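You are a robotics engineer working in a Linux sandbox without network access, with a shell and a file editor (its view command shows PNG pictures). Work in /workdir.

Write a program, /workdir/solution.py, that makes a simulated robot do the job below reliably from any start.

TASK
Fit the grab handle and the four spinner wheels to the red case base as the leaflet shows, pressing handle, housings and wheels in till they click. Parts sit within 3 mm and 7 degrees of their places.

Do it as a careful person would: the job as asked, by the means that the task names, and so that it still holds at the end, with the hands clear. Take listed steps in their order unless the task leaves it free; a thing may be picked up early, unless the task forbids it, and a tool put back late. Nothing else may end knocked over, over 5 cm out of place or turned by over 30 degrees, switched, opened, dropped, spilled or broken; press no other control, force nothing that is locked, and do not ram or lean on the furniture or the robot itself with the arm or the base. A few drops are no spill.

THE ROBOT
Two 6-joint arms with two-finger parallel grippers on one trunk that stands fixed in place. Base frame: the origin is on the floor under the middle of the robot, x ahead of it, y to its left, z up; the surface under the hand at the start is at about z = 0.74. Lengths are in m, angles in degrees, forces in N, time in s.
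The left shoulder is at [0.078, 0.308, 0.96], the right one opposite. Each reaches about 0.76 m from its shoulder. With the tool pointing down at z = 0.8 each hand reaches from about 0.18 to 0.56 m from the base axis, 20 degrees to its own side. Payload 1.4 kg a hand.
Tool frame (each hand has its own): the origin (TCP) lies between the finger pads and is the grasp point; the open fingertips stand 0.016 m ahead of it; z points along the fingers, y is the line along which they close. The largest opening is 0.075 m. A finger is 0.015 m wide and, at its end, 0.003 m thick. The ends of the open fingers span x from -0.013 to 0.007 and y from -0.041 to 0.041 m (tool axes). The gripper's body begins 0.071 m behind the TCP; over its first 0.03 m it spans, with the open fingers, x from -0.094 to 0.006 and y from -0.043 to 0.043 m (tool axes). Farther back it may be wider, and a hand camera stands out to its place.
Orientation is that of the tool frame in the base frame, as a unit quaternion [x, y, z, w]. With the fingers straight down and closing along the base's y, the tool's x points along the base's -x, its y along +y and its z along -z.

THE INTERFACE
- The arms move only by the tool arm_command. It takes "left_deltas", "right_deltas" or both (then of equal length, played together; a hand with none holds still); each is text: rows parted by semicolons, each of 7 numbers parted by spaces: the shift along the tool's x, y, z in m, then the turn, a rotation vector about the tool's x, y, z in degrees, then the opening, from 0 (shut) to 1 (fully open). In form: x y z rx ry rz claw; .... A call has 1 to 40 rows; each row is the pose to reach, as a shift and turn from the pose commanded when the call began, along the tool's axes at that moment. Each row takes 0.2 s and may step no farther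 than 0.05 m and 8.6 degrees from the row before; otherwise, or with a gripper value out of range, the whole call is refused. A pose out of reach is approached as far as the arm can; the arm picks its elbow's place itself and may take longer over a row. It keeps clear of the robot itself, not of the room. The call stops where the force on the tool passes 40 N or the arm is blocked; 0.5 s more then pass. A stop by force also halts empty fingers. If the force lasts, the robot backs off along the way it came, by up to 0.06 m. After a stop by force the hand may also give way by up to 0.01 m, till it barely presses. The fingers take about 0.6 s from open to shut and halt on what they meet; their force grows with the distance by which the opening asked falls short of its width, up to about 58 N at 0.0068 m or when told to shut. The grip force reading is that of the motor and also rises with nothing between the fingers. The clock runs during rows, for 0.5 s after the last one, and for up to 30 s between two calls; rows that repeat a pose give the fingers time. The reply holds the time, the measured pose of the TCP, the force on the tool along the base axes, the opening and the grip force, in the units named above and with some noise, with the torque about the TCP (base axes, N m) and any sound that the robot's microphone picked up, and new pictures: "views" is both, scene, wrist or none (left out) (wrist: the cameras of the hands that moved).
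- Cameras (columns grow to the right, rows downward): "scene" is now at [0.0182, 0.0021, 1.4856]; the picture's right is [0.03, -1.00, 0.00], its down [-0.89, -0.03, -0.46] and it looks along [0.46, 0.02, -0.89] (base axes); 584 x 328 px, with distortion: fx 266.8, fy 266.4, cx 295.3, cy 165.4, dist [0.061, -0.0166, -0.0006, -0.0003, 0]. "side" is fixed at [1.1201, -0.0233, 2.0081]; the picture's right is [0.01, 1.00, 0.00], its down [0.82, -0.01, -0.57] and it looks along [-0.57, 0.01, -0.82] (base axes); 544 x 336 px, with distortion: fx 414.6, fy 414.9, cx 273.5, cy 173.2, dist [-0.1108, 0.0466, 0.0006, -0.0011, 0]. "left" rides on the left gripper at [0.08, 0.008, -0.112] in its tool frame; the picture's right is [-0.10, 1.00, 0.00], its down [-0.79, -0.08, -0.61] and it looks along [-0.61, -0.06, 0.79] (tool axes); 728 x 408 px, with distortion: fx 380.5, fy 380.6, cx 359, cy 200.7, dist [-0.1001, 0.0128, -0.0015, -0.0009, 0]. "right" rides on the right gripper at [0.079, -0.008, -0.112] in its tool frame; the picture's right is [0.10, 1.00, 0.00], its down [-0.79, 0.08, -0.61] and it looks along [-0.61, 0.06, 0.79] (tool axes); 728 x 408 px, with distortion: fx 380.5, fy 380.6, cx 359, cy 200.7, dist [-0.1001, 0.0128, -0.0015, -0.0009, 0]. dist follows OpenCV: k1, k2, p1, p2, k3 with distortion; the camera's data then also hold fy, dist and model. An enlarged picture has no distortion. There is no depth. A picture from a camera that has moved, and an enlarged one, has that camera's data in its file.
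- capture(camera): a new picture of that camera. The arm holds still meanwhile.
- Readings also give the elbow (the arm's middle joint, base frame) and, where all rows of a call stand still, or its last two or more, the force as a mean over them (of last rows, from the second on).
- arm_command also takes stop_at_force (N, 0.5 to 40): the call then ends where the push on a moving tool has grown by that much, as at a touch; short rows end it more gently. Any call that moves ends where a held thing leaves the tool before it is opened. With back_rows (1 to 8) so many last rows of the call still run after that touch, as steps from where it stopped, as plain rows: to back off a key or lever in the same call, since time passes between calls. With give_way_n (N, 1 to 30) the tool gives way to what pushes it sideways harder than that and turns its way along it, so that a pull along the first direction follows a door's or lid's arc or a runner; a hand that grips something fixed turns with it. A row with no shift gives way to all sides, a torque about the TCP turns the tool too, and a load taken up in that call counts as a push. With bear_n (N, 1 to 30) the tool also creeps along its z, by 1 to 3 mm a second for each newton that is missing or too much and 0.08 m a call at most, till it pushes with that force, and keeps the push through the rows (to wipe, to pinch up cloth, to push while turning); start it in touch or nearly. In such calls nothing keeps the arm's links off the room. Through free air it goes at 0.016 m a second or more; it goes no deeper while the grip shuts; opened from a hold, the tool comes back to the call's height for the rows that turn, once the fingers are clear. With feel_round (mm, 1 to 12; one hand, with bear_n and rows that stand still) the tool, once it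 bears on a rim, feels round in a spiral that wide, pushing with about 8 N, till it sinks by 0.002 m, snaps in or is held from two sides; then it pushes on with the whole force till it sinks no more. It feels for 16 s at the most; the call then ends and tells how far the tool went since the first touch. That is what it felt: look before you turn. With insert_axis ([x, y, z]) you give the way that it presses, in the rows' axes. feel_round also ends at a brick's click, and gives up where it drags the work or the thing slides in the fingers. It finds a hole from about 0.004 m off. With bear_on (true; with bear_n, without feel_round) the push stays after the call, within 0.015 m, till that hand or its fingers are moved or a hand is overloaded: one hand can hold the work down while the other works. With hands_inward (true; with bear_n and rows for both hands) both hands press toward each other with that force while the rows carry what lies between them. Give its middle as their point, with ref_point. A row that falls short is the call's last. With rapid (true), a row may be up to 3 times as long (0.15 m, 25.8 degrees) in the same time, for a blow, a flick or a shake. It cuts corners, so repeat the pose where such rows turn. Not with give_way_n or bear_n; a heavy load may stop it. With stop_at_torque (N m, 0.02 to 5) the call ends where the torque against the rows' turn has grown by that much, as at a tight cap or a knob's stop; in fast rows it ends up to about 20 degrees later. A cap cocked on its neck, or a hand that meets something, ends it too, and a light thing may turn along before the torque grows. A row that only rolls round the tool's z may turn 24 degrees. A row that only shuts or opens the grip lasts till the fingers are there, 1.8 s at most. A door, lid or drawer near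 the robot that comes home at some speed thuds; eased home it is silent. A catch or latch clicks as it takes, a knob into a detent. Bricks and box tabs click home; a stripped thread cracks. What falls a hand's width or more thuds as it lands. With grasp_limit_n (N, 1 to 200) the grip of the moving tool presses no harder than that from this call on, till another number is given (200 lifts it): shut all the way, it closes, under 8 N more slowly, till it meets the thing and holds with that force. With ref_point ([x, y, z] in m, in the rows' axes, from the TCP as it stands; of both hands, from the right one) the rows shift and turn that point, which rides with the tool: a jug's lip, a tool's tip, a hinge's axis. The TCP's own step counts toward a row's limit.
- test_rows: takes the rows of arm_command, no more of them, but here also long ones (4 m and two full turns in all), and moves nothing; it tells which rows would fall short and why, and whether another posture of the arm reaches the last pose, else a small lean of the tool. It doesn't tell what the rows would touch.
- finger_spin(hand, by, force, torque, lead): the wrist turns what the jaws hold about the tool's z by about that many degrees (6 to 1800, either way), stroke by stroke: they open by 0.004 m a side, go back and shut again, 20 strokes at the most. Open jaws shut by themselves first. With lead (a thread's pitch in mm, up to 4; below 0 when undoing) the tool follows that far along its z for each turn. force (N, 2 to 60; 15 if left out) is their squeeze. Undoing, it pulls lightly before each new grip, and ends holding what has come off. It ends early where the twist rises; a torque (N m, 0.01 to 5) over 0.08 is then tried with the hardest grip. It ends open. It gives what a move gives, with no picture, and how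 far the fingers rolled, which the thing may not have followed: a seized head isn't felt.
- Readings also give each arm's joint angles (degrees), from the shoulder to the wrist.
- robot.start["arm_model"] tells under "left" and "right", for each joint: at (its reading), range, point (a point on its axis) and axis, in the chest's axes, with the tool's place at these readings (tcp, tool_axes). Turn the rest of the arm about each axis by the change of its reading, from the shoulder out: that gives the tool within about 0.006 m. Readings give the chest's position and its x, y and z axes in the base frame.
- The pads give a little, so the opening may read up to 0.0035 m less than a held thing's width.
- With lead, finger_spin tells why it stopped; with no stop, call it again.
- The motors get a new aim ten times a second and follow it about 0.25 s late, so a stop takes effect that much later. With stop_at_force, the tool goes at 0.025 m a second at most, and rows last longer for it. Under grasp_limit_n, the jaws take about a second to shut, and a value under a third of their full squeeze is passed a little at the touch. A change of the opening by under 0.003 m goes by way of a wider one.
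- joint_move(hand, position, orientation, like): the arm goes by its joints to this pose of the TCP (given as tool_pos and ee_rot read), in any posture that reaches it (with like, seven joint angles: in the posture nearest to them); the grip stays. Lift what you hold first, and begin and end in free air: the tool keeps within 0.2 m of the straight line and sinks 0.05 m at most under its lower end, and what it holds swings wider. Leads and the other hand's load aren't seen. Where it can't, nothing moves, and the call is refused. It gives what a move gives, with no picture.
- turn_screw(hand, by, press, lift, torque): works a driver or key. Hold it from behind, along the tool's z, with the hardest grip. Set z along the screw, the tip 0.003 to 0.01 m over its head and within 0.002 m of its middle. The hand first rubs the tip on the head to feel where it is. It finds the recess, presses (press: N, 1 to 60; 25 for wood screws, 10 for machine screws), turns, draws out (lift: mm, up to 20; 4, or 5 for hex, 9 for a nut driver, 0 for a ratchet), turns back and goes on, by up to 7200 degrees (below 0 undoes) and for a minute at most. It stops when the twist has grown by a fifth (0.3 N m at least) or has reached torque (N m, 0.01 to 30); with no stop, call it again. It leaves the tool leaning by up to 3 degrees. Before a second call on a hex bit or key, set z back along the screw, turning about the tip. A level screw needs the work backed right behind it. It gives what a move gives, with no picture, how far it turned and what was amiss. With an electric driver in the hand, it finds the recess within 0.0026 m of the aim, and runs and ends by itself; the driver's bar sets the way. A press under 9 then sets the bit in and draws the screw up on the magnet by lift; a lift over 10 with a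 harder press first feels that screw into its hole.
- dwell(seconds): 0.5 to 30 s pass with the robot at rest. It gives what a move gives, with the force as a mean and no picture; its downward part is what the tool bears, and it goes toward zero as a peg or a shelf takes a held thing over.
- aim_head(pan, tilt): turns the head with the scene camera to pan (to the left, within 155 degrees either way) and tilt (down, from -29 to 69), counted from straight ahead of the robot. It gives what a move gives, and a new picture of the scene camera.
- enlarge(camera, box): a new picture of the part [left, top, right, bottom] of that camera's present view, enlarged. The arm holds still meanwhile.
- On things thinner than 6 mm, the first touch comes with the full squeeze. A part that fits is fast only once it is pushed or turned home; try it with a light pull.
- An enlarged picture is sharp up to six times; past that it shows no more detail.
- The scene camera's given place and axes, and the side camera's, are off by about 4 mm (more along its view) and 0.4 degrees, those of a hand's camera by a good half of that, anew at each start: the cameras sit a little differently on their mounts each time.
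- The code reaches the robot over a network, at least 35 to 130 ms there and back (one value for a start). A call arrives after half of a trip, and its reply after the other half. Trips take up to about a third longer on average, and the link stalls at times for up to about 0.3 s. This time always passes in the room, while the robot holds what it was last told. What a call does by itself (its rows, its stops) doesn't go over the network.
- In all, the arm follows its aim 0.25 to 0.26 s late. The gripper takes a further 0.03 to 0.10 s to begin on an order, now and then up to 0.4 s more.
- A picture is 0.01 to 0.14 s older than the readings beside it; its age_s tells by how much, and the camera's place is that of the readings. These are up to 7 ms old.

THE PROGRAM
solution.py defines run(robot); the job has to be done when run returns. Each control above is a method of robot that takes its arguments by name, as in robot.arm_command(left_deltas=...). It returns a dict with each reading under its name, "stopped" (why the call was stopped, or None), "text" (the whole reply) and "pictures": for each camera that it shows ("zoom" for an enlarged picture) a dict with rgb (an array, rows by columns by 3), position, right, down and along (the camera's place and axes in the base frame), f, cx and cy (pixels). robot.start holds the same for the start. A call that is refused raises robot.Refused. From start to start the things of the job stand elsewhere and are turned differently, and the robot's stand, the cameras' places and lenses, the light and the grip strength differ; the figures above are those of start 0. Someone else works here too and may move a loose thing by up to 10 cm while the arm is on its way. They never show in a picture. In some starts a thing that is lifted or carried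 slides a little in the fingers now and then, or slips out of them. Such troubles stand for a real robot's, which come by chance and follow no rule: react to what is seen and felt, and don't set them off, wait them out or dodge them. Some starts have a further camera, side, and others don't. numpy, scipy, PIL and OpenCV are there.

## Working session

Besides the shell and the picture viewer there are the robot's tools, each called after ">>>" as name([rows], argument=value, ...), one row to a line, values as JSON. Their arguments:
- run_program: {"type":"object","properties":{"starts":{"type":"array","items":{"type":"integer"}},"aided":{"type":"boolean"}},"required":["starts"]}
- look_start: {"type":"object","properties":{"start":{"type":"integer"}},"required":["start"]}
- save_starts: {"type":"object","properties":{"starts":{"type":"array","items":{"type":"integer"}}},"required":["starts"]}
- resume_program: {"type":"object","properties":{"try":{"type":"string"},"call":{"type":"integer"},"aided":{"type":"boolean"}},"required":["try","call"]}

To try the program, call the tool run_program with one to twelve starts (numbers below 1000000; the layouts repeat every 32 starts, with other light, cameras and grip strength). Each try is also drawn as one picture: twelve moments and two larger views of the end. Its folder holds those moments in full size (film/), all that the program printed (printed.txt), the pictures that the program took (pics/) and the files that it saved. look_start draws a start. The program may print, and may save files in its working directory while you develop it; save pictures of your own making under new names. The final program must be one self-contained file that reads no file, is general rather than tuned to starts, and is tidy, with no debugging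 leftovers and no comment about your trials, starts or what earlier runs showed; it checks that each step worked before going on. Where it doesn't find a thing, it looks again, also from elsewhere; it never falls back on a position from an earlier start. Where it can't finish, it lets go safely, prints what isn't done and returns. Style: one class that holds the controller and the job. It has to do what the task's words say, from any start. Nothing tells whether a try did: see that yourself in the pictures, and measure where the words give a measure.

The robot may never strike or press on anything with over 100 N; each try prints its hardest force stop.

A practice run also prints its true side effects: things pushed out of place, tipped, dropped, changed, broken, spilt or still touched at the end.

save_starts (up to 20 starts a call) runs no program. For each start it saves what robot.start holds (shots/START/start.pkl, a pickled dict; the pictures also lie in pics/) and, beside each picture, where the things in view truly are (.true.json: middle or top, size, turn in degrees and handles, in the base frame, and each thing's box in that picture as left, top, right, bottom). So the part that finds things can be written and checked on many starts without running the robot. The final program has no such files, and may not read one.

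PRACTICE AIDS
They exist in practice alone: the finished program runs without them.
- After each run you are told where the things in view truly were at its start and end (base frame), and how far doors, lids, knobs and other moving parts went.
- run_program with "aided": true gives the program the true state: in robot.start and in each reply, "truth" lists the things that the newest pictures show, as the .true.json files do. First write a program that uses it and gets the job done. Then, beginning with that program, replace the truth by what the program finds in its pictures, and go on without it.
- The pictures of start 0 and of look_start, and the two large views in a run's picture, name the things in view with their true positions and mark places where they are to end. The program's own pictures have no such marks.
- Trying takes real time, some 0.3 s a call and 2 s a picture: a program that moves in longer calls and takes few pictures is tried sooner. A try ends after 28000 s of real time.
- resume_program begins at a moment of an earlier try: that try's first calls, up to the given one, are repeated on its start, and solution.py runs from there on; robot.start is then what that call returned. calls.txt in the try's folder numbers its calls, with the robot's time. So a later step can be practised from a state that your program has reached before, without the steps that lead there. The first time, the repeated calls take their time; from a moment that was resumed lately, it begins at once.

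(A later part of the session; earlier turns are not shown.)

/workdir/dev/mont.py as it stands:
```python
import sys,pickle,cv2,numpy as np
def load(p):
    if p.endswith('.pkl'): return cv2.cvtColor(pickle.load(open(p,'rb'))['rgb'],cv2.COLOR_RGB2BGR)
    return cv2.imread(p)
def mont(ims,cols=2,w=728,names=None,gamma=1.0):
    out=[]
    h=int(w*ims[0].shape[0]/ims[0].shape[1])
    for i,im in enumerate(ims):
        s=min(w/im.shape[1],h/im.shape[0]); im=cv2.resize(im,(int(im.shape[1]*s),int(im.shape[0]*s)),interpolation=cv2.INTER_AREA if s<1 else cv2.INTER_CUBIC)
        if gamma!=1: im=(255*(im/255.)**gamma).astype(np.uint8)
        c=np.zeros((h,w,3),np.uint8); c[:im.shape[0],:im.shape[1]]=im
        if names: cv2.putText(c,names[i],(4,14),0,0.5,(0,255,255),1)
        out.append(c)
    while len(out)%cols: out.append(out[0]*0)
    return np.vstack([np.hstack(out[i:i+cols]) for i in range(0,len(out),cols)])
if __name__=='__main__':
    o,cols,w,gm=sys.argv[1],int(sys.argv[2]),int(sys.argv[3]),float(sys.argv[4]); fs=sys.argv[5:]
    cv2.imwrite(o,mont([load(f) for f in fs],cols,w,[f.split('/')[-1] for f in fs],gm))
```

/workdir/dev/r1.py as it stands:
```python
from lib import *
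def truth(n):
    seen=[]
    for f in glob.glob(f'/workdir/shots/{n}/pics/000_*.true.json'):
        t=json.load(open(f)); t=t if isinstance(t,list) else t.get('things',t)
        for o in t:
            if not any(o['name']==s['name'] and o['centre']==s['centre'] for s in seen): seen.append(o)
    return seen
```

```bash
cd /workdir && cat src/f_planning.py
```

```text
# ---------------------------------------------------------------- room for the hand

CELL = 2.5 * MM
MAP_CORNER, MAP_CELLS = np.array([0.1, -0.75]), np.array([330, 600])
MAP_PLACES = np.dstack([MAP_CORNER + CELL * (np.indices(MAP_CELLS).transpose(1, 2, 0) + 0.5), np.full(MAP_CELLS, TABLE_Z)])
LEVELS = np.r_[np.arange(0, 56), np.arange(56, 160, 5)]
BACK_OFF, HOVER = 0.025, 0.05
PARKED = {hand: np.radians([45 * side, -35, 135, 40, 0, 0]) for hand, side in SIDE.items()}


def hand_points(side):
    """Rows of place, radius and the way that the point goes with the opening; for the fingers and for the body."""
    depths, back, front, thick = np.transpose(FINGER)
    rungs = np.r_[16, 12, np.arange(6.6, -50, -7)]
    rim = [(np.interp(z, depths, edge), z) for edge in (back, front) for z in rungs] + [(1.5, 16)]
    fingers = [(x, way * (1 + share * (np.interp(z, depths, thick) + LEAST_PLAY / MM - 1)), z, 0, way)
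               for (x, z), share, way in product(rim, (0, 0.5, 1), (1, -1))]
    across = np.linspace(-94, 8, 7)
    rail = [(x, y, z, 0, 0) for x, y, z in product(across, np.linspace(-43, 43, 6), (-71, -101))
            if z == -71 or abs(y) == 43 or x in (-94, 8)]
    slides = [(x + 3, way * y, -58, 0, way) for x, y, way in product(across, (4, 30), (1, -1))]
    camera = [(x, side * y, z, 0, 0) for x, y, z in product((74, 89, 104), (-6, 22), (-138, -122, -106))]
    round_parts = [(x, 8 * side, -128, 10, 0) for x in (10, 30, 50)] + [(-44, 0, z, 31, 0) for z in (-110, -135)]
    return [np.array(rows) * (MM, MM, MM, MM, 1) for rows in (fingers, rail + slides + camera + round_parts)]


HAND_POINTS = {hand: hand_points(side) for hand, side in SIDE.items()}


def hand_spheres(hand, q, widths):
    """Where the fingers' points are, where the spheres of hand and forearm are, and their radii."""
    T, places, axes = arm_chain(hand, q)
    fingers, body = (apply(T, rows[:, :3]) + (widths / 2 * T[:, :3, 1].T).T[:, None] * rows[:, 4:] for rows in HAND_POINTS[hand])
    arm = np.stack([places[4], places[4] + 0.072 * axes[4], *np.linspace(places[3], places[2], 5)], axis=1)
    return fingers, np.hstack([body, arm]), np.r_[HAND_POINTS[hand][1][:, 3], 0.042, 0.04, [0.048] * 5]


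def cells_of(points):
    return tuple(np.moveaxis(np.clip(((points[..., :2] - MAP_CORNER) / CELL).astype(int), 0, MAP_CELLS - 1), -1, 0))


def arm_mask(view, hand, q):
    """The pixels of a view that an arm may cover."""
    fingers, spheres, radii = hand_spheres(hand, q[None], np.array([FULL_OPENING]))
    T, places, _ = arm_chain(hand, q)
    body = spheres[0, radii < 0.04]
    ahead = apply(inv(T), body)[:, 0] > 0.009
    cube = 0.04 * np.array(list(product((-1, 1), repeat=3)))
    limbs = [np.vstack([a + cube, b + cube]) for a, b in zip(places[1:], places[2:])]
    return widened(filled([pixels_of(view, points) for points in (fingers[0], body[ahead], body[~ahead], *limbs)], view.size), 25)


def table_map(view):
    """Which cells are table, and heights that are safe to assume for what a survey hasn't accounted for."""
    pixels = np.rint(pixels_of(view, MAP_PLACES)).astype(int)
    column, row = np.moveaxis(np.clip(pixels, 0, view.size - 1), -1, 0)
    table = view.table[row, column] & (pixels[..., 0] == column) & (pixels[..., 1] == row)
    strange = opened(~view.shown & ~view.veiled & ~widened(~view.table, 25), 11)
    before_table = np.maximum.accumulate(table[::-1], axis=0)[::-1]
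    heights = np.where(before_table, 0.1 * (table & strange[row, column]), 0.39)
    heights[(MAP_PLACES[..., 0] < 0.155) & (np.abs(MAP_PLACES[..., 1]) < 0.425)] = 0.14
    return table, np.float32(heights)


def relief(heights, things):
    """A map of heights over the table with things (kind and pose) added."""
    heights = heights.copy()
    for kind, T in things:
        points = apply(T, kind.points)
        np.maximum.at(heights, cells_of(points), points[:, 2] - TABLE_Z)
    return cv2.morphologyEx(heights, cv2.MORPH_CLOSE, np.ones((3, 3), np.uint8))


def distance_field(heights):
    """For each level over each cell, the distance to the nearest thing that stands on the table."""
    field = np.empty((len(LEVELS), *MAP_CELLS), np.float32)
    across, up = np.full(MAP_CELLS, 999, np.float32), np.zeros(MAP_CELLS, np.float32)
    for k, (level, step) in enumerate(zip(LEVELS, np.diff(LEVELS, prepend=0))):
        flat = np.minimum(cv2.distanceTransform(np.uint8(heights <= (level + 0.1) * CELL), cv2.DIST_L2, 3), 999)
        up += step
        slant = cv2.magnitude(across, up)
        nearer = flat <= slant
        np.copyto(across, flat, where=nearer)
        np.copyto(up, 0, where=nearer)
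        field[k] = np.minimum(flat, slant) * CELL
    return field


def clearance(field, points):
    level = np.searchsorted(LEVELS, np.maximum(points[..., 2] - TABLE_Z, 0) / CELL, 'right') - 1
    return field[(level, *cells_of(points))]


def hand_room(field, hand, q, widths):
    """The fingers' clearances, their height over the table, and the least clearance of all else."""
    fingers, spheres, radii = hand_spheres(hand, q, widths)
    body = np.minimum(clearance(field, spheres), spheres[..., 2] - TABLE_Z) - radii
    return clearance(field, fingers), fingers[..., 2].min(axis=1) - TABLE_Z, body.min(axis=1)


def stance_risks(room, hand, poses, widths):
    """How risky it is to bring the tool to each pose and away again; infinite where it can't be done."""
    risks = np.full(len(poses), np.inf)
    tilt = np.arccos(np.clip(-poses[:, 2, 2], -1, 1))
    upright = np.flatnonzero((tilt < 80 * DEG) & (poses[:, 1, 3] * SIDE[hand] > -0.27))
    for use in np.array_split(upright, len(upright) // 4000 + 1):
        back = backed(poses[use], BACK_OFF)
        q = joints_for(hand, np.array([poses[use], back, raised(back, HOVER), raised(poses[use], 0.075)]))
        slack = np.minimum(joint_room(q), 85 * DEG - np.abs(np.nan_to_num(q[..., 4]))).min(axis=0)
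        keep = slack > 7 * DEG
        use, slack, q = use[keep], slack[keep], q[:, keep]
        fingers, height, body = hand_room(room.field, hand, q[0], widths[use])
        fingers_back, _, body_back = hand_room(room.field, hand, q[1], widths[use])
        fingers, body = np.minimum(fingers, fingers_back), np.minimum(body, body_back)
        touching = np.sum(fingers == 0, axis=1)
        risk = (5 * ramp(fingers.min(axis=1), 8 * MM, 0) ** 2 + 1.5 * touching + 8 * ramp(height, 4 * MM, -4 * MM) ** 2
                + 8 * ramp(body, 16 * MM, 0) ** 2 + 3 * ramp(slack, 20 * DEG, 4 * DEG) ** 2
                + (tilt[use] / (45 * DEG)) ** 2 + 3 * ramp(tilt[use], 55 * DEG, 80 * DEG))
        for mishap in room.mishaps:
            risk += 3 * np.exp(-np.sum(((poses[use] - mishap)[:, :3] / (0.6, 0.6, 0.6, 0.03)) ** 2, axis=(1, 2)))
        risks[use] = np.where((touching < 9) & (height > -4 * MM) & (body > 2 * MM), risk, np.inf)
    return risks


def route(field, hand, start, goal, width, load):
    """Tool poses from start to goal: the shortest way by the joints that keeps hand and load (points) well clear."""
    best, least = None, np.inf
    for first, last, detour in product((0, 0.04, 0.09, 0.16), (0, 0.04, 0.09, 0.16), (False, True)):
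        stops = joints_for(hand, np.array([start, raised(start, first), raised(goal, last), goal]))
        stops = np.insert(stops, 2, PARKED[hand], axis=0) if detour else stops
        if np.any(joint_room(stops[1:]) < 2 * DEG):
            continue
        stops = stops[np.r_[True, norm(np.diff(stops, axis=0), axis=1) > 1e-6]]
        q = paced(hand, stops[0], stops[1:], 0.04) if len(stops) > 1 else stops
        fine = paced(hand, stops[0], q, 0.015)
        fingers, height, body = hand_room(field, hand, fine, np.full(len(fine), width))
        carried = apply(tool_pose(hand, fine), load)
        gaps = np.min([fingers.min(axis=1), height, body, clearance(field, carried).min(axis=1), carried[..., 2].min(axis=1) - TABLE_Z], axis=0)
        cost = len(q) + 20 * np.sum(ramp(gaps, 0.035, 0) ** 3)
        if cost < least and gaps.min() >= min(4 * MM, gaps[0], gaps[-1]):
            best, least = tool_pose(hand, q), cost
    return best


def free_spots(field, table, count=12):
    """Places on the table, well apart, with room to set a part down."""
    x, y, _ = MAP_PLACES.T.swapaxes(1, 2)
    edge = cv2.distanceTransform(np.uint8(table), cv2.DIST_L2, 3) * CELL
    room = np.minimum(field[0], edge) * ((x > 0.23) & (x < 0.6) & (np.abs(y) < 0.48))
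    merit = np.where(room > 0.042, np.minimum(room, 0.075) - 0.04 * np.hypot(x - 0.36, y), 0)
    spots = []
    while len(spots) < count and merit.max() > 0:
        spot = MAP_PLACES[np.unravel_index(merit.argmax(), merit.shape)]
        merit[np.hypot(x - spot[0], y - spot[1]) < 0.1] = 0
        spots.append(spot)
    return np.reshape(spots, (-1, 3))


# ---------------------------------------------------------------- choosing grips and stations

RELAY_RISK, FAIR_RISK = 3.0, 6.0
SKEWS = np.radians([20, -20, 35, -35, 50, -50, 62, -62])


def weigh(room, hands, stations, grips):
    """The risk for each pose of a part, each hand and each grip."""
    poses, widths = (stations[:, None] @ grips.poses).reshape(-1, 4, 4), np.tile(grips.widths, len(stations))
    return np.stack([stance_risks(room, hand, poses, widths).reshape(len(stations), -1) for hand in hands], axis=1)


def askew(poses, widths, skew):
    """Tool poses turned about the upright through their pads, and the widths to open for.

    Fingers that shut from there turn the part on the table, till they hold it as the grip was meant to.
    """
    pads = (poses @ PADS)[..., :3, 3]
    poses = pose(rz(skew), pads) @ pose(p=-pads) @ poses
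    wider = (widths + 22 * MM * np.abs(np.sin(skew))) / np.cos(skew)
    return poses, np.minimum(wider, FULL_OPENING - 2 * LEAST_PLAY)


def by_sort(risks, grips):
    return np.minimum.reduceat(risks, np.flatnonzero(np.diff(grips.sorts, prepend=-1)), axis=-1)


def plan_ahead(room, grips, stations):
    """Fills in the risk that is still to come once a part rests at each station.

    Gives, for each hand and grip, the risk to come once the part is held that way.
    """
    risks = by_sort(weigh(room, SIDE, np.array([station.pose for station in stations]), grips), grips)
    final = np.array([station.final for station in stations])
    toll = np.array([station.toll for station in stations])
    onward = np.where(final, toll, np.inf)
    for _ in range(4):
        held = (risks + onward[:, None, None]).min(axis=0)
        onward = toll + np.where(final, 0, (risks + by_sort(grips.risks, grips) + held).min(axis=(1, 2)))
    for station, risk in zip(stations, onward):
        station.onward = risk
    return held[:, grips.sorts]


def table_stations(kind, spots):
    """Ways to set a part down between two grips."""
    return [Record(pose=shifted(rest, spot), seat=None, final=False, toll=RELAY_RISK + 1.5 * min(k, 2))
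            for k, rests in enumerate(kind.rests[:3]) for rest in rests[::2] for spot in spots]
```

```bash
cd /workdir && cat src/a_geometry.py; cat dev/lib2.py
```

```text
"""Fits the grab handle and the four spinner wheels to the red case base.

The head camera surveys the table, a planner picks hand, grip and, where one grip won't do, a place to set the
part down between, and the hand's camera guides each grip and each fit. A filter learns the arms' errors on the way.

Poses are 4 x 4 matrices in m; a twist is a shift and a rotation vector in a pose's own axes.
Shapes are drawn up in mm. The base's x runs along its long side, its label faces -y.
"""
from contextlib import suppress
from functools import partial
from itertools import product
from types import SimpleNamespace as Record

import cv2
import numpy as np
from numpy.linalg import inv, norm
from scipy.ndimage import gaussian_filter1d
from scipy.spatial.transform import Rotation

MM, DEG = 0.001, np.pi / 180
TABLE_Z = 0.74
X_AXIS, Y_AXIS, Z_AXIS = np.eye(3)


# ---------------------------------------------------------------- poses

def about(axis, angle):
    c, s, i, j = np.cos(angle), np.sin(angle), (axis + 1) % 3, (axis + 2) % 3
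    R = np.zeros(np.shape(angle) + (3, 3))
    R[..., axis, axis], R[..., i, i], R[..., j, j], R[..., j, i], R[..., i, j] = 1, c, c, s, -s
    return R


rx, ry, rz = (partial(about, axis) for axis in range(3))


def turn(vector):
    return cv2.Rodrigues(np.array(vector, float))[0]


def rotvec(R):
    return Rotation.from_matrix(R).as_rotvec()


def aligning(a, b):
    """The least turn that takes direction a to direction b."""
    return Rotation.align_vectors([b], [a])[0].as_matrix()


def pose(R=np.eye(3), p=(0, 0, 0)):
    T = np.zeros(np.broadcast_shapes(np.shape(R)[:-2], np.shape(p)[:-1]) + (4, 4))
    T[..., :3, :3], T[..., :3, 3], T[..., 3, 3] = R, p, 1
    return T


def apply(T, points):
    return points @ T[..., :3, :3].swapaxes(-1, -2) + (T[:3, 3] if T.ndim == 2 else T[:, None, :3, 3])


def nudge(T, twist):
    return T @ pose(turn(twist[3:]), twist[:3])


def twist_to(A, B):
    D = inv(A) @ B
    return np.concatenate([D[..., :3, 3], rotvec(D[..., :3, :3])], axis=-1)


def shifted(T, shift):
    return pose(p=shift) @ T


def raised(T, height):
    return shifted(T, (0, 0, height))


def backed(T, distance):
    return T @ pose(p=(0, 0, -distance))


def unit(v):
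    return v / np.maximum(norm(v, axis=-1, keepdims=True), 1e-12)


def ramp(x, zero, one):
    return np.clip((x - zero) / (one - zero), 0, 1)


def spread(shift, angle, frame=np.eye(4)):
    """Covariance of a twist whose parts scatter so much in the axes of a frame."""
    R = frame[:3, :3]
    carry = np.block([[R, np.cross(frame[:3, 3], R.T).T], [np.zeros((3, 3)), R]])
    return carry @ np.diag(np.r_[np.ones(3) * shift, np.ones(3) * angle] ** 2) @ carry.T


def level_spread(T, shift, height, tilt, yaw):
    """Covariance of the twist of a thing at T that scatters so much along and off the table."""
    return spread((shift, shift, height), (tilt, tilt, yaw), pose(T[:3, :3].T))


# ---------------------------------------------------------------- the arms

SIDE = {'left': 1.0, 'right': -1.0}
UPPER_ARM, FOREARM, FOREARM_BEND = 0.264, float(np.hypot(0.245, 0.06)), float(np.arctan2(0.06, 0.245))
JOINT_RANGE = np.radians([[-148, 148], [-88, 118], [14, 175], [-88, 88], [-88, 88], [-118, 118]])
FLANGE = pose([[0, 0, 1], [0, 1, 0], [-1, 0, 0]], (0.1663, 0, -0.044))


def arm_chain(hand, q):
    """The tool's pose, and the places and axes of the six joints."""
    R1 = rz(q[..., 0])
    R2 = R1 @ ry(q[..., 1])
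    R3 = R2 @ ry(q[..., 2] - np.pi / 2)
    R4 = R3 @ ry(q[..., 3])
    R6 = R4 @ rz(q[..., 4]) @ rx(q[..., 5])
    links = np.broadcast_arrays((0.06, 0.3 * SIDE[hand], 0.96), 0.02 * R1[..., 0], UPPER_ARM * R2[..., 2],
                                R3 @ (0.245, 0, 0.06), 0.074 * R4[..., 0], 0)
    places = np.cumsum(links, axis=0)
    axes = np.array([R1[..., 2], R1[..., 1], R1[..., 1], R1[..., 1], R4[..., 2], R6[..., 0]])
    return pose(R6, places[5]) @ FLANGE, places, axes


def tool_pose(hand, q):
    return arm_chain(hand, q)[0]


def jacobian(hand, q, point):
    """Shift of a point of the tool, and the tool's turn, for each joint (robot's axes)."""
    T, places, axes = arm_chain(hand, q)
    return np.c_[np.cross(axes, apply(T, point) - places), axes].T


def joints_for(hand, T):
    """Joint angles that give a tool pose, their ranges aside; not numbers where it is too far."""
    wrist = T @ inv(FLANGE)
    x, y, z = np.moveaxis(wrist[..., :3, 3] - (0.06, 0.3 * SIDE[hand], 0.96), -1, 0)
    swing = np.arctan2(y, x)
    M = rz(-swing) @ wrist[..., :3, :3]
    pitch = np.arctan2(-M[..., 2, 0], M[..., 0, 0])
    out, up = np.hypot(x, y) - 0.02 - 0.074 * np.cos(pitch), z + 0.074 * np.sin(pitch)
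    fold = (out ** 2 + up ** 2 - UPPER_ARM ** 2 - FOREARM ** 2) / (2 * UPPER_ARM * FOREARM)
    bend = np.arccos(np.where(np.abs(fold) < 1, fold, np.nan))
    shoulder = np.arctan2(out, up) - np.arctan2(FOREARM * np.sin(bend), UPPER_ARM + FOREARM * fold)
    elbow = bend + FOREARM_BEND
    return np.stack([swing, shoulder, elbow, pitch - shoulder - elbow + np.pi / 2,
                     np.arcsin(np.clip(M[..., 1, 0], -1, 1)), np.arctan2(-M[..., 1, 2], M[..., 1, 1])], axis=-1)


def joint_room(q):
    """How far the joint nearest to the end of its range is from it; below 0 for angles the arm can't take."""
    return np.nan_to_num(np.minimum(q - JOINT_RANGE[:, 0], JOINT_RANGE[:, 1] - q).min(axis=-1), nan=-1.0)


def straight_line(A, B, pace):
    twist = twist_to(A, B)
    count = int(max(norm(twist[:3]) / pace, norm(twist[3:]) / (6 * DEG))) + 1
    return np.array([nudge(A, twist * k / count) for k in range(1, count + 1)])


def joint_line(hand, start, end, pace):
    """Joint angles from start to end, in steps that shift the tool by pace at most and turn it by 7 degrees."""
    poses = tool_pose(hand, np.linspace(start, end, 13))
    steps = norm(twist_to(poses[:-1], poses[1:]).reshape(-1, 2, 3), axis=2) / (pace, 7 * DEG)
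    return np.linspace(start, end, int(12 * steps.max()) + 2)[1:]


def paced(hand, start, aims, pace=0.046):
    return np.vstack([joint_line(hand, a, b, pace) for a, b in zip([start, *aims], aims)])
"""dev: offline Assembler from a dumped state"""
import sys; sys.path.insert(0,'/workdir/dev')
from r1 import *
import gzip
KN={k.name:k for k in PARTS+STANDS+[BASE,LEAFLET]}
def restore(path,s=None):
    d=pickle.load(gzip.open(path)); s=s or Assembler.__new__(Assembler); vars(s).update(d)
    un=lambda i: Record(**{**i,'kind':KN[i['kind']]})
    s.things=[un(i) for i in d['things']]; s.room=Record(**{**d['room'],'clutter':np.float32(d['room']['clutter'])/100})
    if d['held']: s.held=Record(**{**d['held'],'item':un(d['held']['item'])})
    s.maps={}; s.rescues=d.get('rescues',8); s.map_room(); return s
def state_of(n):
    return sorted(glob.glob('/workdir/runs/012_start%d/state*.pk'%n if n else '/workdir/runs/011_start0/state0033.pk'))[-1]
def picture(run,name):
    j=json.load(open(f'{run}/pics/{name}.json')); j['rgb']=cv2.cvtColor(cv2.imread(f'{run}/pics/{name}.png'),cv2.COLOR_BGR2RGB); return j
def tilt_of(T): return np.arccos(np.clip(-T[2,2],-1,1))/DEG
```

```bash
cd /workdir && cat src/d_edges.py src/e_finding.py
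```

```text
# ---------------------------------------------------------------- fitting shapes to edges

def make_view(picture):
    rgb = np.asarray(picture['rgb'])
    K = np.array([[picture['f'], 0, picture['cx']], [0, picture.get('fy', picture['f']), picture['cy']], [0, 0, 1.0]])
    if 'dist' in picture:
        rgb = cv2.undistort(rgb, K, np.asarray(picture['dist'], float))
    U, _, V = np.linalg.svd(np.array([picture['right'], picture['down'], picture['along']]).T)
    r, g, b = cv2.split(cv2.GaussianBlur(rgb.astype(np.float32), (0, 0), 0.6))
    tone = cv2.merge([0.35 * r + 0.5 * g + 0.15 * b, 0.7 * (r - g), 0.5 * (b - g)])
    return Record(rgb=rgb, K=K, size=np.array(rgb.shape[1::-1]), pose=pose(U @ V, picture['position']), tone=tone,
                  colours=None, screens=[])


def project(view, points):
    return points[..., :2] / np.maximum(points[..., 2:], 0.01) * view.K[[0, 1], [0, 1]] + view.K[:2, 2]


def sight(view, pixels):
    flat = (np.asarray(pixels, float) - view.K[:2, 2]) / view.K[[0, 1], [0, 1]]
    return np.concatenate([flat, np.ones(flat.shape[:-1] + (1,))], axis=-1)


def hidden(points, faces):
    """Which points lie behind a face, all in a camera's axes."""
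    normal = unit(np.cross(faces[:, 1] - faces[:, 0], faces[:, 2] - faces[:, 0]))
    offset = np.sum(normal * faces[:, 0], axis=1)
    front = offset < -1e-6
    faces, points = faces[front], points.astype(np.float32)
    behind = points @ normal[front].T.astype(np.float32) < (offset[front] - 0.2 * MM).astype(np.float32)
    for i in range(3):
        behind &= points @ np.cross(faces[:, i], faces[:, i - 1]).T.astype(np.float32) >= 0
    return behind.any(axis=1)


def edge_samples(view, shape, T, screens=(), spacing=5.0, most=1200):
    """Spots on the edges that show with the shape at T (camera's axes) behind the screens' faces."""
    e = shape.edges
    A, B = apply(T, e[:, :3]), apply(T, e[:, 3:6])
    back = -unit(A + B)
    left, right = (np.sum(e[:, k:k + 3] * (back @ T[:3, :3]), axis=1) > 0 for k in (6, 9))
    sharp = (np.sum(e[:, 6:9] * e[:, 9:12], axis=1) < 0.9) | (e[:, 12] != e[:, 13])
    outline = (left != right) & (e[:, 14] == 0)
    use = np.flatnonzero((outline | left & right & sharp) & (np.maximum(A[:, 2], B[:, 2]) > 0.03))
    depth = np.maximum(np.minimum(A[use, 2], B[use, 2]), 0.08)
    length = norm(np.cross(B[use] - A[use], back[use]), axis=1) * view.K[0, 0] / depth
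    at = np.arange(spacing / 2, length.sum() - 1e-6, spacing)
    ends = np.cumsum(length)
    k = np.searchsorted(ends, at)
    edge, share = use[k], 1 - (ends[k] - at) / length[k]
    P = A[edge] + share[:, None] * (B - A)[edge]
    pixels = project(view, P)
    keep = np.flatnonzero((P[:, 2] > 0.03) & np.all((pixels > 3) & (pixels < view.size - 4), axis=1))
    keep = keep[np.linspace(0, len(keep) - 1, min(len(keep), most)).astype(int)]
    keep = keep[~hidden(P[keep], np.vstack([apply(T, shape.faces), *screens]))]
    colours = np.c_[np.where(left, e[:, 12], ANY), np.where(right, e[:, 13], ANY)].astype(int)
    return Record(edge=edge[keep], share=share[keep], colours=colours[edge[keep]])


def edge_lines(view, shape, T, samples):
    """Where the samples show, the normals there (toward the edge's right), and their shift for a twist."""
    A, B = shape.edges[samples.edge, :3], shape.edges[samples.edge, 3:6]
    X = A + samples.share[:, None] * (B - A)
    P = apply(T, X)
    pixels = project(view, P)
    along = unit(project(view, P + 0.1 * MM * unit(B - A) @ T[:3, :3].T) - pixels)
    normal = np.c_[-along[:, 1], along[:, 0]]
    slope = np.c_[normal, -np.sum(normal * P[:, :2], axis=1) / P[:, 2]] * view.K[0, 0] / P[:, 2:] @ T[:3, :3]
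    return pixels, normal, np.c_[slope, np.cross(X, slope)]


def edge_evidence(view, pixels, normal, colours, reach):
    """For each sample and each step along its normal: how clearly a fitting edge shows, and just where."""
    steps = np.arange(-reach - 3, reach + 4, dtype=np.float32)
    tangent = np.c_[-normal[:, 1], normal[:, 0]]
    grid = (pixels[:, None] + steps[None, :, None] * normal[:, None]).astype(np.float32)
    strips = [cv2.remap(view.tone, grid + np.float32(t * tangent[:, None]), None, cv2.INTER_LINEAR,
                        borderMode=cv2.BORDER_REPLICATE) for t in (-2, 0, 2)]
    tone = sum(strips) / 3
    level = 25 + (tone[:, :-6, 0] + tone[:, 6:, 0]) / 2
    rise = norm(tone[:, 2:] - tone[:, :-2], axis=2)
    skew = norm(strips[2] - strips[0], axis=2)[:, 3:-3] / 2
    a, b, c = rise[:, 1:-3], rise[:, 2:-2], rise[:, 3:-1]
    clear = np.maximum((b - 0.8 * skew - 0.5 * np.minimum(rise[:, :-4], rise[:, 4:])) / level - 0.008, 0)
    strength = ((b > a) & (b >= c)) * clear / (clear + 0.04)
    if view.colours is not None:
        spot = np.clip(np.rint(grid).astype(int), 0, view.size - 1)
        for side, span in enumerate((spot[:, :-6], spot[:, 6:])):
            strength *= 0.25 + 0.75 * view.colours[span[..., 1], span[..., 0], colours[:, side, None]]
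    place = steps[3:-3] + np.clip(0.5 * (a - c) / np.minimum(a - 2 * b + c, -1e-6), -0.5, 0.5)
    return strength.astype(np.float32), place.astype(np.float32)


def settle_on_edges(J, strength, place, twists, mean, prior, blurs):
    """Draws each trial twist onto the edges; gives the best one, its information and its support."""
    n, width = strength.shape
    reach, rows = width // 2, np.arange(n)
    JJ = (J[:, :, None] * J[:, None, :]).reshape(n, 36)
    for blur in blurs:
        mass = gaussian_filter1d(strength, blur, axis=1, mode='constant')
        aim = gaussian_filter1d(strength * place, blur, axis=1, mode='constant') / np.maximum(mass, 1e-9)
        trust = mass / (mass + 0.1 / blur)
        for _ in range(4):
            at = np.clip(np.rint(twists @ J.T).astype(int) + reach, 0, width - 1)
            weight = trust[rows, at] * (min(1.0, 60 / n) / (0.5 * blur) ** 2)
            H = (weight @ JJ).reshape(-1, 6, 6)
            twists = np.linalg.solve(H + prior, ((weight * aim[rows, at]) @ J + prior @ mean)[..., None])[..., 0]
        at = np.clip(np.rint(twists @ J.T).astype(int) + reach, 0, width - 1)
        miss = (twists @ J.T - aim[rows, at]) / blur
        support = (trust[rows, at] * np.exp(-0.5 * np.minimum(miss ** 2, 9))).mean(axis=1)
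        score = 150 * support - 0.5 * np.sum((twists - mean) @ prior * (twists - mean), axis=1)
        order = np.argsort(-score)[:max(8, len(twists) // 2)]
        twists, H, support = twists[order], H[order], support[order]
    return twists[0], H[0], support[0]


def fit_shape(view, shape, guess, cover, screens=(), passes=3):
    """The shape's pose in the camera's axes, from a guess and that guess's covariance."""
    chance = np.random.default_rng(0)
    prior, root = inv(cover), np.linalg.cholesky(cover)
    T = guess
    for k in range(passes):
        samples = edge_samples(view, shape, T, screens)
        if len(samples.edge) < 12:
            return Record(pose=guess, information=np.zeros((6, 6)), support=0.0, count=0)
        pixels, normal, J = edge_lines(view, shape, T, samples)
        scatter = max(np.sqrt(np.mean(np.sum((J @ root) ** 2, axis=1))), 1e-3)
        wide = min(scatter, 30.0 if k == 0 else 4.0 if k < passes - 1 else 1.5)
        twists = chance.normal(size=(int(12 + 12 * wide), 6)) @ root.T * (wide / scatter)
        twists[0] = 0
        blurs = [b for b in (7.0, 4.0, 2.2) if b < 0.8 * wide] + [1.3, 0.9]
        strength, place = edge_evidence(view, pixels, normal, samples.colours, int(3 * wide + 5))
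        twist, H, support = settle_on_edges(J, strength, place, twists, twist_to(T, guess), prior, blurs)
        T = nudge(T, twist)
    return Record(pose=T, information=H, support=support, count=len(pixels))
# ---------------------------------------------------------------- finding things in a picture

SURVEY_FOCUS = 850.0
SURE = 0.36
MOUNTING_PLATE = loft([oblong(z, 300, 850, 0, 5) for z in (820, 880)], DARK)


def tiles_of(picture, field):
    """Boxes to enlarge that cover a field of view (left, top, right, bottom, over the focal length)."""
    size, centre = np.array(np.shape(picture['rgb'])[1::-1]), np.array([picture['cx'], picture['cy']])
    span = size * picture['f'] / SURVEY_FOCUS
    low, high = np.maximum(centre + picture['f'] * field[:2], 0), np.minimum(centre + picture['f'] * field[2:], size) - span
    return [np.rint([u, v, u + span[0], v + span[1]]).astype(int).tolist()
            for u, v in product(np.linspace(low[0], high[0], 3), (low[1], high[1]))]


def joined(tiles, field):
    """One picture of a field of view from pictures of its parts."""
    f = SURVEY_FOCUS
    centre, size = -f * field[:2], np.int32(f * (field[2:] - field[:2]))
    total, weight = np.zeros((size[1], size[0], 3), np.float32), np.zeros((size[1], size[0]), np.float32)
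    for tile in tiles:
        rgb, k = np.float32(tile['rgb']), f / tile['f']
        M = np.c_[k * np.eye(2), centre - k * np.array([tile['cx'], tile['cy']])]
        fade = cv2.distanceTransform(np.pad(np.ones(np.subtract(rgb.shape[:2], 2), np.uint8), 1), cv2.DIST_L1, 3)
        rgb, fade = cv2.warpAffine(rgb, M, size), cv2.warpAffine(fade, M, size)
        both = (fade > 1) & (weight > 1)
        gain = np.median(total[both, 1] / weight[both] / (rgb[both, 1] + 1e-3)) if both.any() else 1.0
        total += gain * rgb * fade[..., None]
        weight += fade
    rgb = np.uint8(np.clip(total / np.maximum(weight, 1e-3)[..., None] + 0.5, 0, 255))
    return {**tiles[0], 'rgb': rgb, 'f': f, 'fy': f, 'cx': centre[0], 'cy': centre[1]}


def colour_shares(rgb):
    """How well each pixel matches each colour, judged against the green of the table around it."""
    r, g, b = cv2.split(np.log(cv2.GaussianBlur(rgb.astype(np.float32), (0, 0), 0.7) + 8))
    redness, blueness = r - g, b - g
    lit = g > np.percentile(g[::4, ::4], 90) - 0.6
    table = lit & (redness < np.percentile(redness[lit][::7], 8) + 0.05)
    redness -= np.median(redness[table][::7])
    blueness -= np.median(blueness[table][::7])
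    usual = np.median(g[table][::7])
    near = cv2.GaussianBlur(cv2.resize(np.float32(np.dstack([table * (g - usual), table])), None, fx=0.1, fy=0.1,
                                       interpolation=cv2.INTER_AREA), (0, 0), 4)
    light = g - usual - cv2.resize(near[..., 0] / (near[..., 1] + 0.02), g.shape[::-1])
    warm, yellow = ramp(redness, 0.35, 0.55), ramp(blueness, -0.05, -0.25)
    dark = ramp(light, -0.55, -0.8) * (1 - warm)
    grey = ramp(redness, 0.04, 0.085) * (1 - warm - dark)
    cream = grey * ramp(blueness, 0.03, -0.02)
    steel = grey - cream + 0.7 * dark * ramp(light, -1.4, -1.1) * ramp(redness, 0.04, 0.1)
    return cv2.merge([dark, steel, warm * (1 - yellow), warm * yellow, cream, 1 - warm - dark - grey, np.ones_like(g)])


def opened(mask, size):
    return cv2.morphologyEx(np.uint8(mask), cv2.MORPH_OPEN, cv2.getStructuringElement(cv2.MORPH_ELLIPSE, (size, size))) > 0


def widened(mask, size):
    return cv2.dilate(np.uint8(mask), np.ones((size, size), np.uint8)) > 0


def pixels_of(view, points):
    return project(view, apply(inv(view.pose), points))


def ground(view, pixels, z):
    """Where the sight through pixels meets a level."""
    ray = sight(view, pixels) @ view.pose[:3, :3].T
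    return view.pose[:3, 3] + ray * (z - view.pose[2, 3]) / np.minimum(ray[..., 2:], -0.05)


def filled(outlines, size, corner=(0, 0)):
    """A mask of the convex hulls of some sets of pixels."""
    mask = np.zeros(size[::-1], np.uint8)
    for pixels in outlines:
        cv2.fillConvexPoly(mask, cv2.convexHull(np.int32(np.rint(np.clip(pixels - corner, -9e3, 9e3) * 16))), 1, shift=4)
    return mask > 0


def silhouette(view, shape, T=np.eye(4)):
    return filled([project(view, apply(inv(view.pose) @ T, hull)) for hull in shape.hulls], view.size)


def blobs(mask, least):
    """The pixels of each patch of at least that area, the largest first."""
    _, labels, stats, _ = cv2.connectedComponentsWithStats(np.uint8(mask))
    for k in np.argsort(-stats[1:, 4]) + 1:
        x, y, w, h, area = stats[k]
        if area >= least:
            yield np.argwhere(labels[y:y + h, x:x + w] == k)[:, ::-1] + (x, y)


def prepare_search(view, foreground):
    """Adds what a search needs to a view: its colours, the table's extent, and what hides things from it.

    In view.taken are the pixels that can't be a thing yet to be found, in view.veiled those that may hide one.
    """
    view.colours = colour_shares(view.rgb)
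    view.shown = view.colours[..., GREEN] > 0.5
    patches = [p for p in blobs(opened(view.shown, 7), 3000) if abs(ground(view, p.mean(axis=0), TABLE_Z)[1]) < 0.65]
    view.table = filled([np.vstack(patches)[::3]] if patches else [], view.size)
    view.taken = widened(foreground | silhouette(view, MOUNTING_PLATE), 9)
    view.veiled = view.taken.copy()
    view.screens = [*view.screens, apply(inv(view.pose), MOUNTING_PLATE.faces)]


def account_for(view, kind, T):
    """Marks a thing as known in a view."""
    mask = widened(silhouette(view, kind.shape, T), 5)
    if kind in STANDS:
        view.taken |= mask & (view.colours[..., CREAM] > 0.5)
    else:
        view.taken |= mask & (view.colours[..., RED] > 0.5) if kind is BASE else mask
        view.veiled |= mask
    if kind is BASE or kind is LEAFLET:
        view.screens = [*view.screens, apply(inv(view.pose) @ T, kind.shape.faces)]
    view.shown |= mask


def own_colour(colours, kind):
    return np.minimum(colours[..., kind.colours].sum(axis=-1), 1)


def likely_poses(view, kind, merit, blob, level):
    """The rest poses on a level whose silhouettes gather the most merit about a patch, with their scores.

    The spare ones are only worth trying if none of the others is sure.
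    """
    height = level + apply(kind.rests[0, 0], kind.middle)[2]
    spot = ground(view, blob.mean(axis=0), height)
    rests = shifted(kind.rests.reshape(-1, 4, 4), (*spot[:2], level))
    outlines = [project(view, apply(inv(view.pose) @ rests, hull)) for hull in kind.shape.hulls]
    corners = np.hstack(outlines).reshape(-1, 2)
    low, high = np.int32(corners.min(axis=0) - 4), np.int32(corners.max(axis=0) + 5)
    play = np.int32(np.ptp(blob, axis=0) / 2 + (high - low) / 6)
    k = 1 / np.ceil((high - low).max() / 110)
    shrink = partial(cv2.resize, dsize=None, fx=k, fy=k, interpolation=cv2.INTER_AREA)
    area, found = shrink(cv2.warpAffine(merit, np.c_[np.eye(2), play - low] * 1.0, high - low + 2 * play)), []
    for i, T in enumerate(rests):
        inside = filled([outline[i] for outline in outlines], high - low, low)
        stamp = shrink(np.float32(1.5 * inside - 0.5 * widened(inside, 7)))
        _, score, _, place = cv2.minMaxLoc(cv2.matchTemplate(area, stamp, cv2.TM_CCORR))
        shift = ground(view, blob.mean(axis=0) + np.divide(place, k) - play, height) - spot
        found.append(Record(kind=kind, score=score / k ** 2, pose=shifted(T, shift)))
    crowd = min(len(blob) / inside.sum(), 2.0)
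    count = int(len(kind.rests) * max(2, 2.5 * crowd ** 2))
    found.sort(key=lambda guess: -guess.score)
    return [Record(**vars(guess), spare=rank >= count) for rank, guess in enumerate(found[:count + 10])]


def resting_spread(kind, T):
    if kind in PARTS:
        return level_spread(T, 3 * MM, 3 * MM, 5 * DEG, 6 * DEG)
    return level_spread(T, 9 * MM, 2 * MM, 0.5 * DEG, 4 * DEG)


def examine(view, kind, T, cover=None):
    """Fits a thing near a pose. Its quality, from 0 to 1, tells how well edges and colour bear it out."""
    found = fit_shape(view, kind.shape, inv(view.pose) @ T, resting_spread(kind, T) if cover is None else cover, view.screens)
    T = view.pose @ found.pose
    inside = silhouette(view, kind.shape, T)
    own, veiled = own_colour(view.colours[inside], kind) * ~view.taken[inside], view.veiled[inside]
    match = own.sum() / max(np.where(veiled, own, 1).sum(), 0.4 * len(own), 1)
    return Record(kind=kind, pose=T, quality=found.support * ramp(match, 0.2, 0.72), match=match,
                  in_sight=np.mean(~veiled) if len(own) else 0.0)


def set_down(view, kind, T, level):
    """The pose that looks the same from a view and touches the level."""
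    ray = apply(T, kind.middle) - view.pose[:3, 3]
    return shifted(T, ray * (level - apply(T, np.vstack(kind.shape.hulls))[:, 2].min()) / ray[2])


def search(view, wanted, level_at, least=0.25):
    """Finds things on the table in a view; wanted holds one entry for each, all of much the same colour."""
    wanted, found, region = list(wanted), [], view.table.copy()
    scale = view.K[0, 0] / norm(ground(view, view.size / 2, TABLE_Z) - view.pose[:3, 3])
    while wanted:
        kinds = {kind.name: kind for kind in wanted}.values()
        own = np.max([own_colour(view.colours, kind) for kind in kinds], axis=0) * ~view.taken
        merit, fits = np.float32(own - (1 - own) * np.where(view.veiled, 0.1, 1)), []
        for blob in blobs(opened((own > 0.75) & region, 5), 0.03 * (min(kind.size for kind in kinds) * scale) ** 2):
            level = level_at(view, blob.mean(axis=0))
            guesses = sorted((guess for kind in kinds for guess in likely_poses(view, kind, merit, blob, level)),
                             key=lambda guess: (guess.spare, -guess.score))
            best, bar = Record(quality=0), 0.75 * max(guess.score for guess in guesses)
            for guess in guesses:
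                if guess.score >= bar and not (guess.spare and best.quality > SURE):
                    best = max(best, examine(view, guess.kind, guess.pose), key=lambda fit: fit.quality)
            if best.quality > least:
                best.pose = set_down(view, best.kind, best.pose, level)
                fits.append(best)
            else:
                region[blob[:, 1], blob[:, 0]] = False
        count = len(found)
        for fit in sorted(fits, key=lambda fit: -fit.quality):
            if fit.kind in wanted and view.taken[silhouette(view, fit.kind.shape, fit.pose)].mean() < 0.65:
                wanted.remove(fit.kind)
                found.append(fit)
                account_for(view, fit.kind, fit.pose)
        if len(found) == count:
            break
    return found


def label_vote(view, base):
    """Above 0 where a view shows the label on the base's -y wall or none on its +y wall; below 0 for the reverse."""
    vote, (x, z) = 0.0, np.array(list(product(range(-110, 111, 4), (17, 20.5, 24)))).T
    for side in (1, -1):
        spots = apply(base, np.c_[x, np.full(len(x), -95 * side), z] * MM)
        facing = unit(view.pose[:3, 3] - spots.mean(axis=0)) @ base[:3, 1] * -side
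        pixels = np.rint(pixels_of(view, spots)).astype(int)
        shown = np.all((pixels >= 0) & (pixels < view.size), axis=1) & ~hidden(apply(inv(view.pose), spots), view.screens[0])
        label, wall = (view.rgb[pixels[use, 1], pixels[use, 0], 1] for use in (shown & (np.abs(x) < 50), shown & (np.abs(x) > 62)))
        if facing > 0.15 and min(len(label), len(wall)) > 20:
            contrast = np.percentile(label, 70) / max(np.percentile(wall, 70), 1)
            vote += side * facing * np.mean(shown) * (2 * ramp(contrast, 1.1, 1.6) - 1)
    return vote
```

```bash
cd /workdir && grep -E "^SURVEY" runs/013_start0/log.txt | head -5; ls runs/013_start0/s*.jpg | head -4; sed -n '/call 136/,/call 147/p' runs/013_start1/log.txt | cut -c1-200 | head -30; python3 dev/mont.py /tmp/m.png 2 800 1 $(ls runs/013_start0/s0*.jpg | head -4)
```

```text
SURVEY s001 call 11 clock 8 real 21 cpu 11 (+10.2) missing [] ba0.53 le0.78 st0.66 st0.64 ho0.66 ho0.64 ho0.63 ho0.60 wh0.46 wh0.45 wh0.44 ha0.44 wh0.43 fo0.46 fo0.45 fo0.45 fo0.35
SURVEY s008 call 33 clock 50 real 51 cpu 15 (+1.2) missing [] ba0.53 le0.78 st0.66 st0.63 ho0.66 ho0.64 ho0.62 ho0.60 wh0.47 wh0.45 wh0.44 ha0.44 wh0.43 fo0.49 fo0.43 fo0.46 fo0.32
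SURVEY s010 call 47 clock 66 real 65 cpu 20 (+1.9) missing [] ba0.53 le0.78 st0.64 st0.62 ho0.66 ho0.64 ho0.63 ho0.60 wh0.47 wh0.45 wh0.43 wh0.42 fo0.48 fo0.47 fo0.46 fo0.35 ha0.45
SURVEY s021 call 91 clock 109 real 105 cpu 24 (+1.5) missing [] ba0.53 le0.78 st0.65 st0.62 ho0.65 ho0.63 ho0.63 ho0.60 wh0.46 wh0.48 wh0.43 wh0.43 fo0.48 fo0.44 fo0.46 fo0.34
SURVEY s030 call 130 clock 150 real 147 cpu 28 (+1.4) missing [] ba0.52 le0.78 st0.65 st0.61 ho0.64 ho0.63 ho0.61 wh0.46 wh0.47 wh0.43 wh0.43 fo0.47 fo0.44 fo0.47 fo0.34
runs/013_start0/s001.jpg
runs/013_start0/s008.jpg
runs/013_start0/s010.jpg
runs/013_start0/s021.jpg
 look w033 call 136
   held 0.52 n328 [-0.2 -0.1 -0.1  0.1  0.  -0.4]
STATION (0.506 -0.035 0.793) seat final onward 0.0 tilt 29 call 136
 look w034 call 138
   held 0.53 n330 [ 0.1 -0.   0.  -0.2  0.   0.2]
   base 0.15 n843 tool corr [-0.  0.  0.  0. -0.  0.]
   base 0.17 n786 tool corr [-0.  0.  0.  0. -0.  0.]
SETBACK call 138 RuntimeError: the base isn't where it was
SURVEY s035 call 146 clock 168 real 165 cpu 28 (+1.4) missing [] ba0.53 le0.78 st0.64 st0.60 ho0.61 ho0.63 wh0.44 wh0.44 wh0.42 wh0.42 fo0.45 fo0.39 fo0.42 fo0.38
 look w036 call 147
```

View /tmp/m.png

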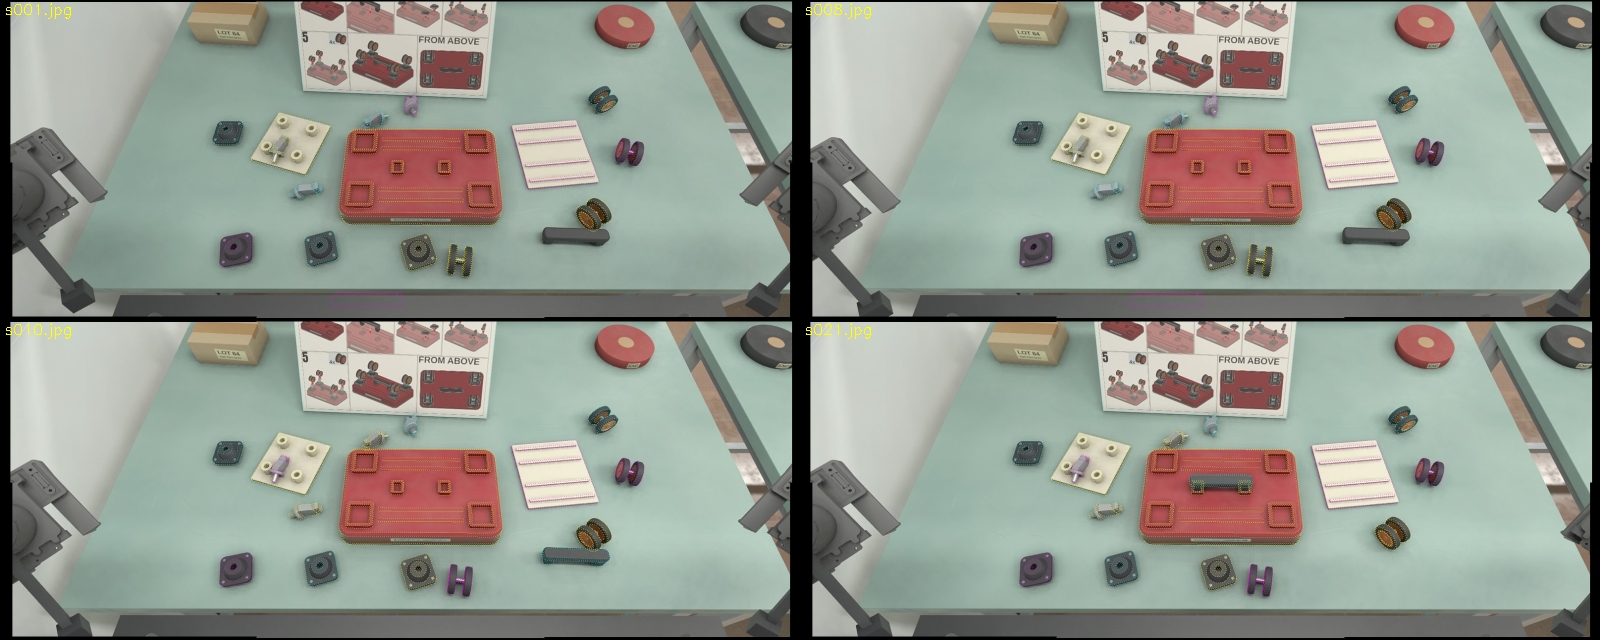

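```bash
cd /workdir && sed -n '/call 401/,/SETBACK call 432/p' runs/013_start3/log.txt | cut -c1-200; sed -n '/call 212/,/call 225/p' runs/013_start3/log.txt | cut -c1-200 | head; grep -E "^21[0-5]" runs/013_start3/calls.txt | cut -c1-300
```

```text
 look w091 call 401
   held 0.52 n158 [ 0.7  0.8 -0.1  0.3  0.1 -0.3]
STATION (0.439 -0.119 0.812) seat relay onward 3.9 tilt 60 call 401
 look w092 call 404
   held 0.56 n157 [ 0.1  0.6 -0.1  0.5 -0.1  0.1]
 look w093 call 406
   held 0.57 n158 [ 0.1  0.2 -0.   0.1  0.2 -0.5]
   base 0.57 n421 tool corr [ 0.7 -4.5 -1.8  0.1  0.   0.1]
   trim 0.5 in 3
 look w094 call 411
   held 0.51 n160 [-0.1 -0.8  0.1 -1.3 -0.2  0. ]
   base 0.53 n488 tool corr [ 0.7 -0.4 -0.8 -0.1  0.1 -0. ]
   trim 2.6 in 0
   trim 3.1 in 3
 look w095 call 415
   held 0.51 n159 [-0.  -0.1  0.1 -0.6 -0.1 -0.1]
   base 0.58 n381 tool corr [ 0.4 -0.2  0.5 -0.   0.1 -0.1]
   trim 3.1 in 0
   trim 2.4 in 3
 look w096 call 419
   held 0.51 n159 [ 0.   0.4 -0.1  1.4  0.  -0.1]
   base 0.57 n421 tool corr [ 0.2 -0.1 -0.2  0.   0.1 -0.1]
   trim 2.2 in 0
   trim 2.2 in 3
 look w097 call 423
   held 0.53 n160 [-0.  -0.3  0.2 -1.4 -0.1  0.1]
   base 0.57 n395 tool corr [-0.1 -0.2 -0.2 -0.   0.   0. ]
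   off [-1.5 -1.9 27.2 -1.3 -1.2 -0.2]
   off [-3.5 -1.  17.6 -0.4  1.9 -0.6]
   press 3
   off [-2.2 -2.4 17.5 -0.6  1.8 -0.5]
   press 6
   off [-1.6 -2.6 16.4 -0.5  1.4 -0.6]
   press 10
 look w098 call 429
   held 0.53 n144 [ 0.  -0.1 -0.2  1.1  0.   0.3]
   base 0.53 n452 tool corr [-3.8  1.9  0.6  0.2 -0.6  0.2]
   off [-4.7 -3.5 18.4 -0.3  3.  -0.6]
SETBACK call 429 RuntimeError: the wheel fork didn't go in
SETBACK call 432 RuntimeError: out of the left arm's reach
 look w049 call 212
   held 0.51 n335 [-1.6  1.2 -1.6 -0.4 -0.2 -0.4]
STATION (0.325 -0.114 0.793) seat final onward 0.0 tilt 30 call 212
SETBACK call 212 RuntimeError: out of the left arm's reach
   STOPPED stopped in row 10 (left hand): the arm was blocked; the commanded pose is now the measured one call 214
SETBACK call 214 RuntimeError: the left arm stopped: stopped in row 10 (left hand): the arm was blocked; the commanded pose is now the measured one
SURVEY s050 call 224 clock 258 real 257 cpu 40 (+1.5) missing [] ba0.54 le0.78 st0.68 st0.62 wh0.46 wh0.45 wh0.46 wh0.46 fo0.50 fo0.47 fo0.41 fo0.37
 look w051 call 225
210 247.3 s arm_command
211 248.3 s arm_command
212 248.5 s enlarge
213 249.9 s arm_command
214 253.2 s arm_command
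215 254.0 s arm_command
```

```bash
cd /workdir && python3 dev/mont.py /tmp/m.png 2 728 1 runs/013_start1/w034.jpg runs/013_start1/w036.jpg; ls runs/013_start3/*.jpg | tail -12
```

```text
runs/013_start3/w085.jpg
runs/013_start3/w086.jpg
runs/013_start3/w089.jpg
runs/013_start3/w090.jpg
runs/013_start3/w091.jpg
runs/013_start3/w092.jpg
runs/013_start3/w093.jpg
runs/013_start3/w094.jpg
runs/013_start3/w095.jpg
runs/013_start3/w096.jpg
runs/013_start3/w097.jpg
runs/013_start3/w098.jpg
```

View /tmp/m.png

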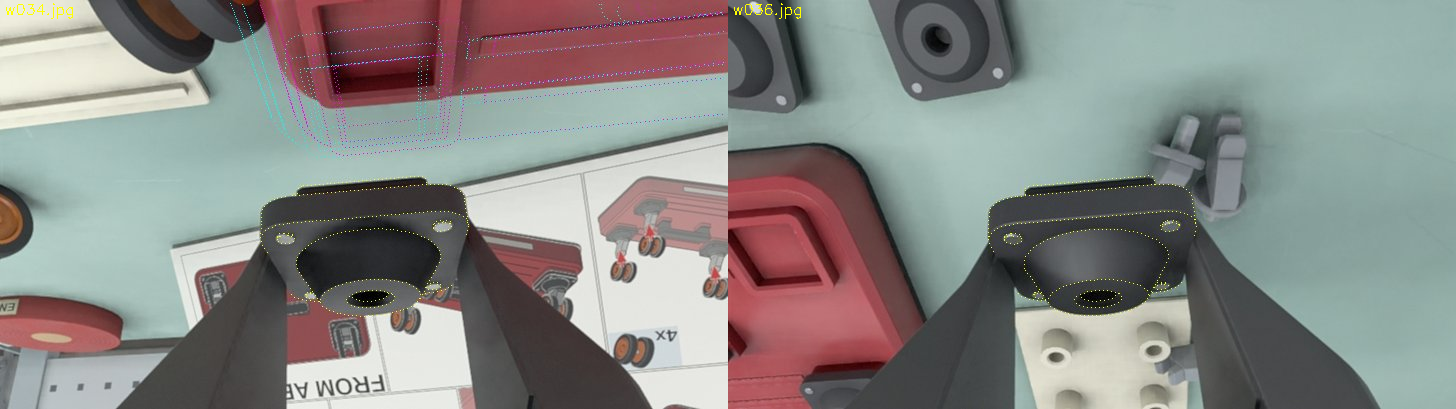

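```bash
cd /workdir && ls runs/013_start1/pics | sed -n '1,12p'; cat dev/r1.py | head -30; cat runs/013_start1/pics/$(ls runs/013_start1/pics | grep json | sed -n 30p)
```

```text
000_left.json
000_left.png
000_right.json
000_right.png
000_scene.json
000_scene.png
000_side.json
000_side.png
006_scene.json
006_scene.png
007_zoom.json
007_zoom.png
from lib import *
def truth(n):
    seen=[]
    for f in glob.glob(f'/workdir/shots/{n}/pics/000_*.true.json'):
        t=json.load(open(f)); t=t if isinstance(t,list) else t.get('things',t)
        for o in t:
            if not any(o['name']==s['name'] and o['centre']==s['centre'] for s in seen): seen.append(o)
    return seen
{"position": [0.468, -0.0477, 0.8862], "right": [-0.9967, -0.0758, -0.0296], "down": [-0.0577, 0.4017, 0.914], "along": [-0.0574, 0.9126, -0.4047], "f": 492.4, "cx": 361.3, "cy": 281.8, "age_s": 0.048}
```

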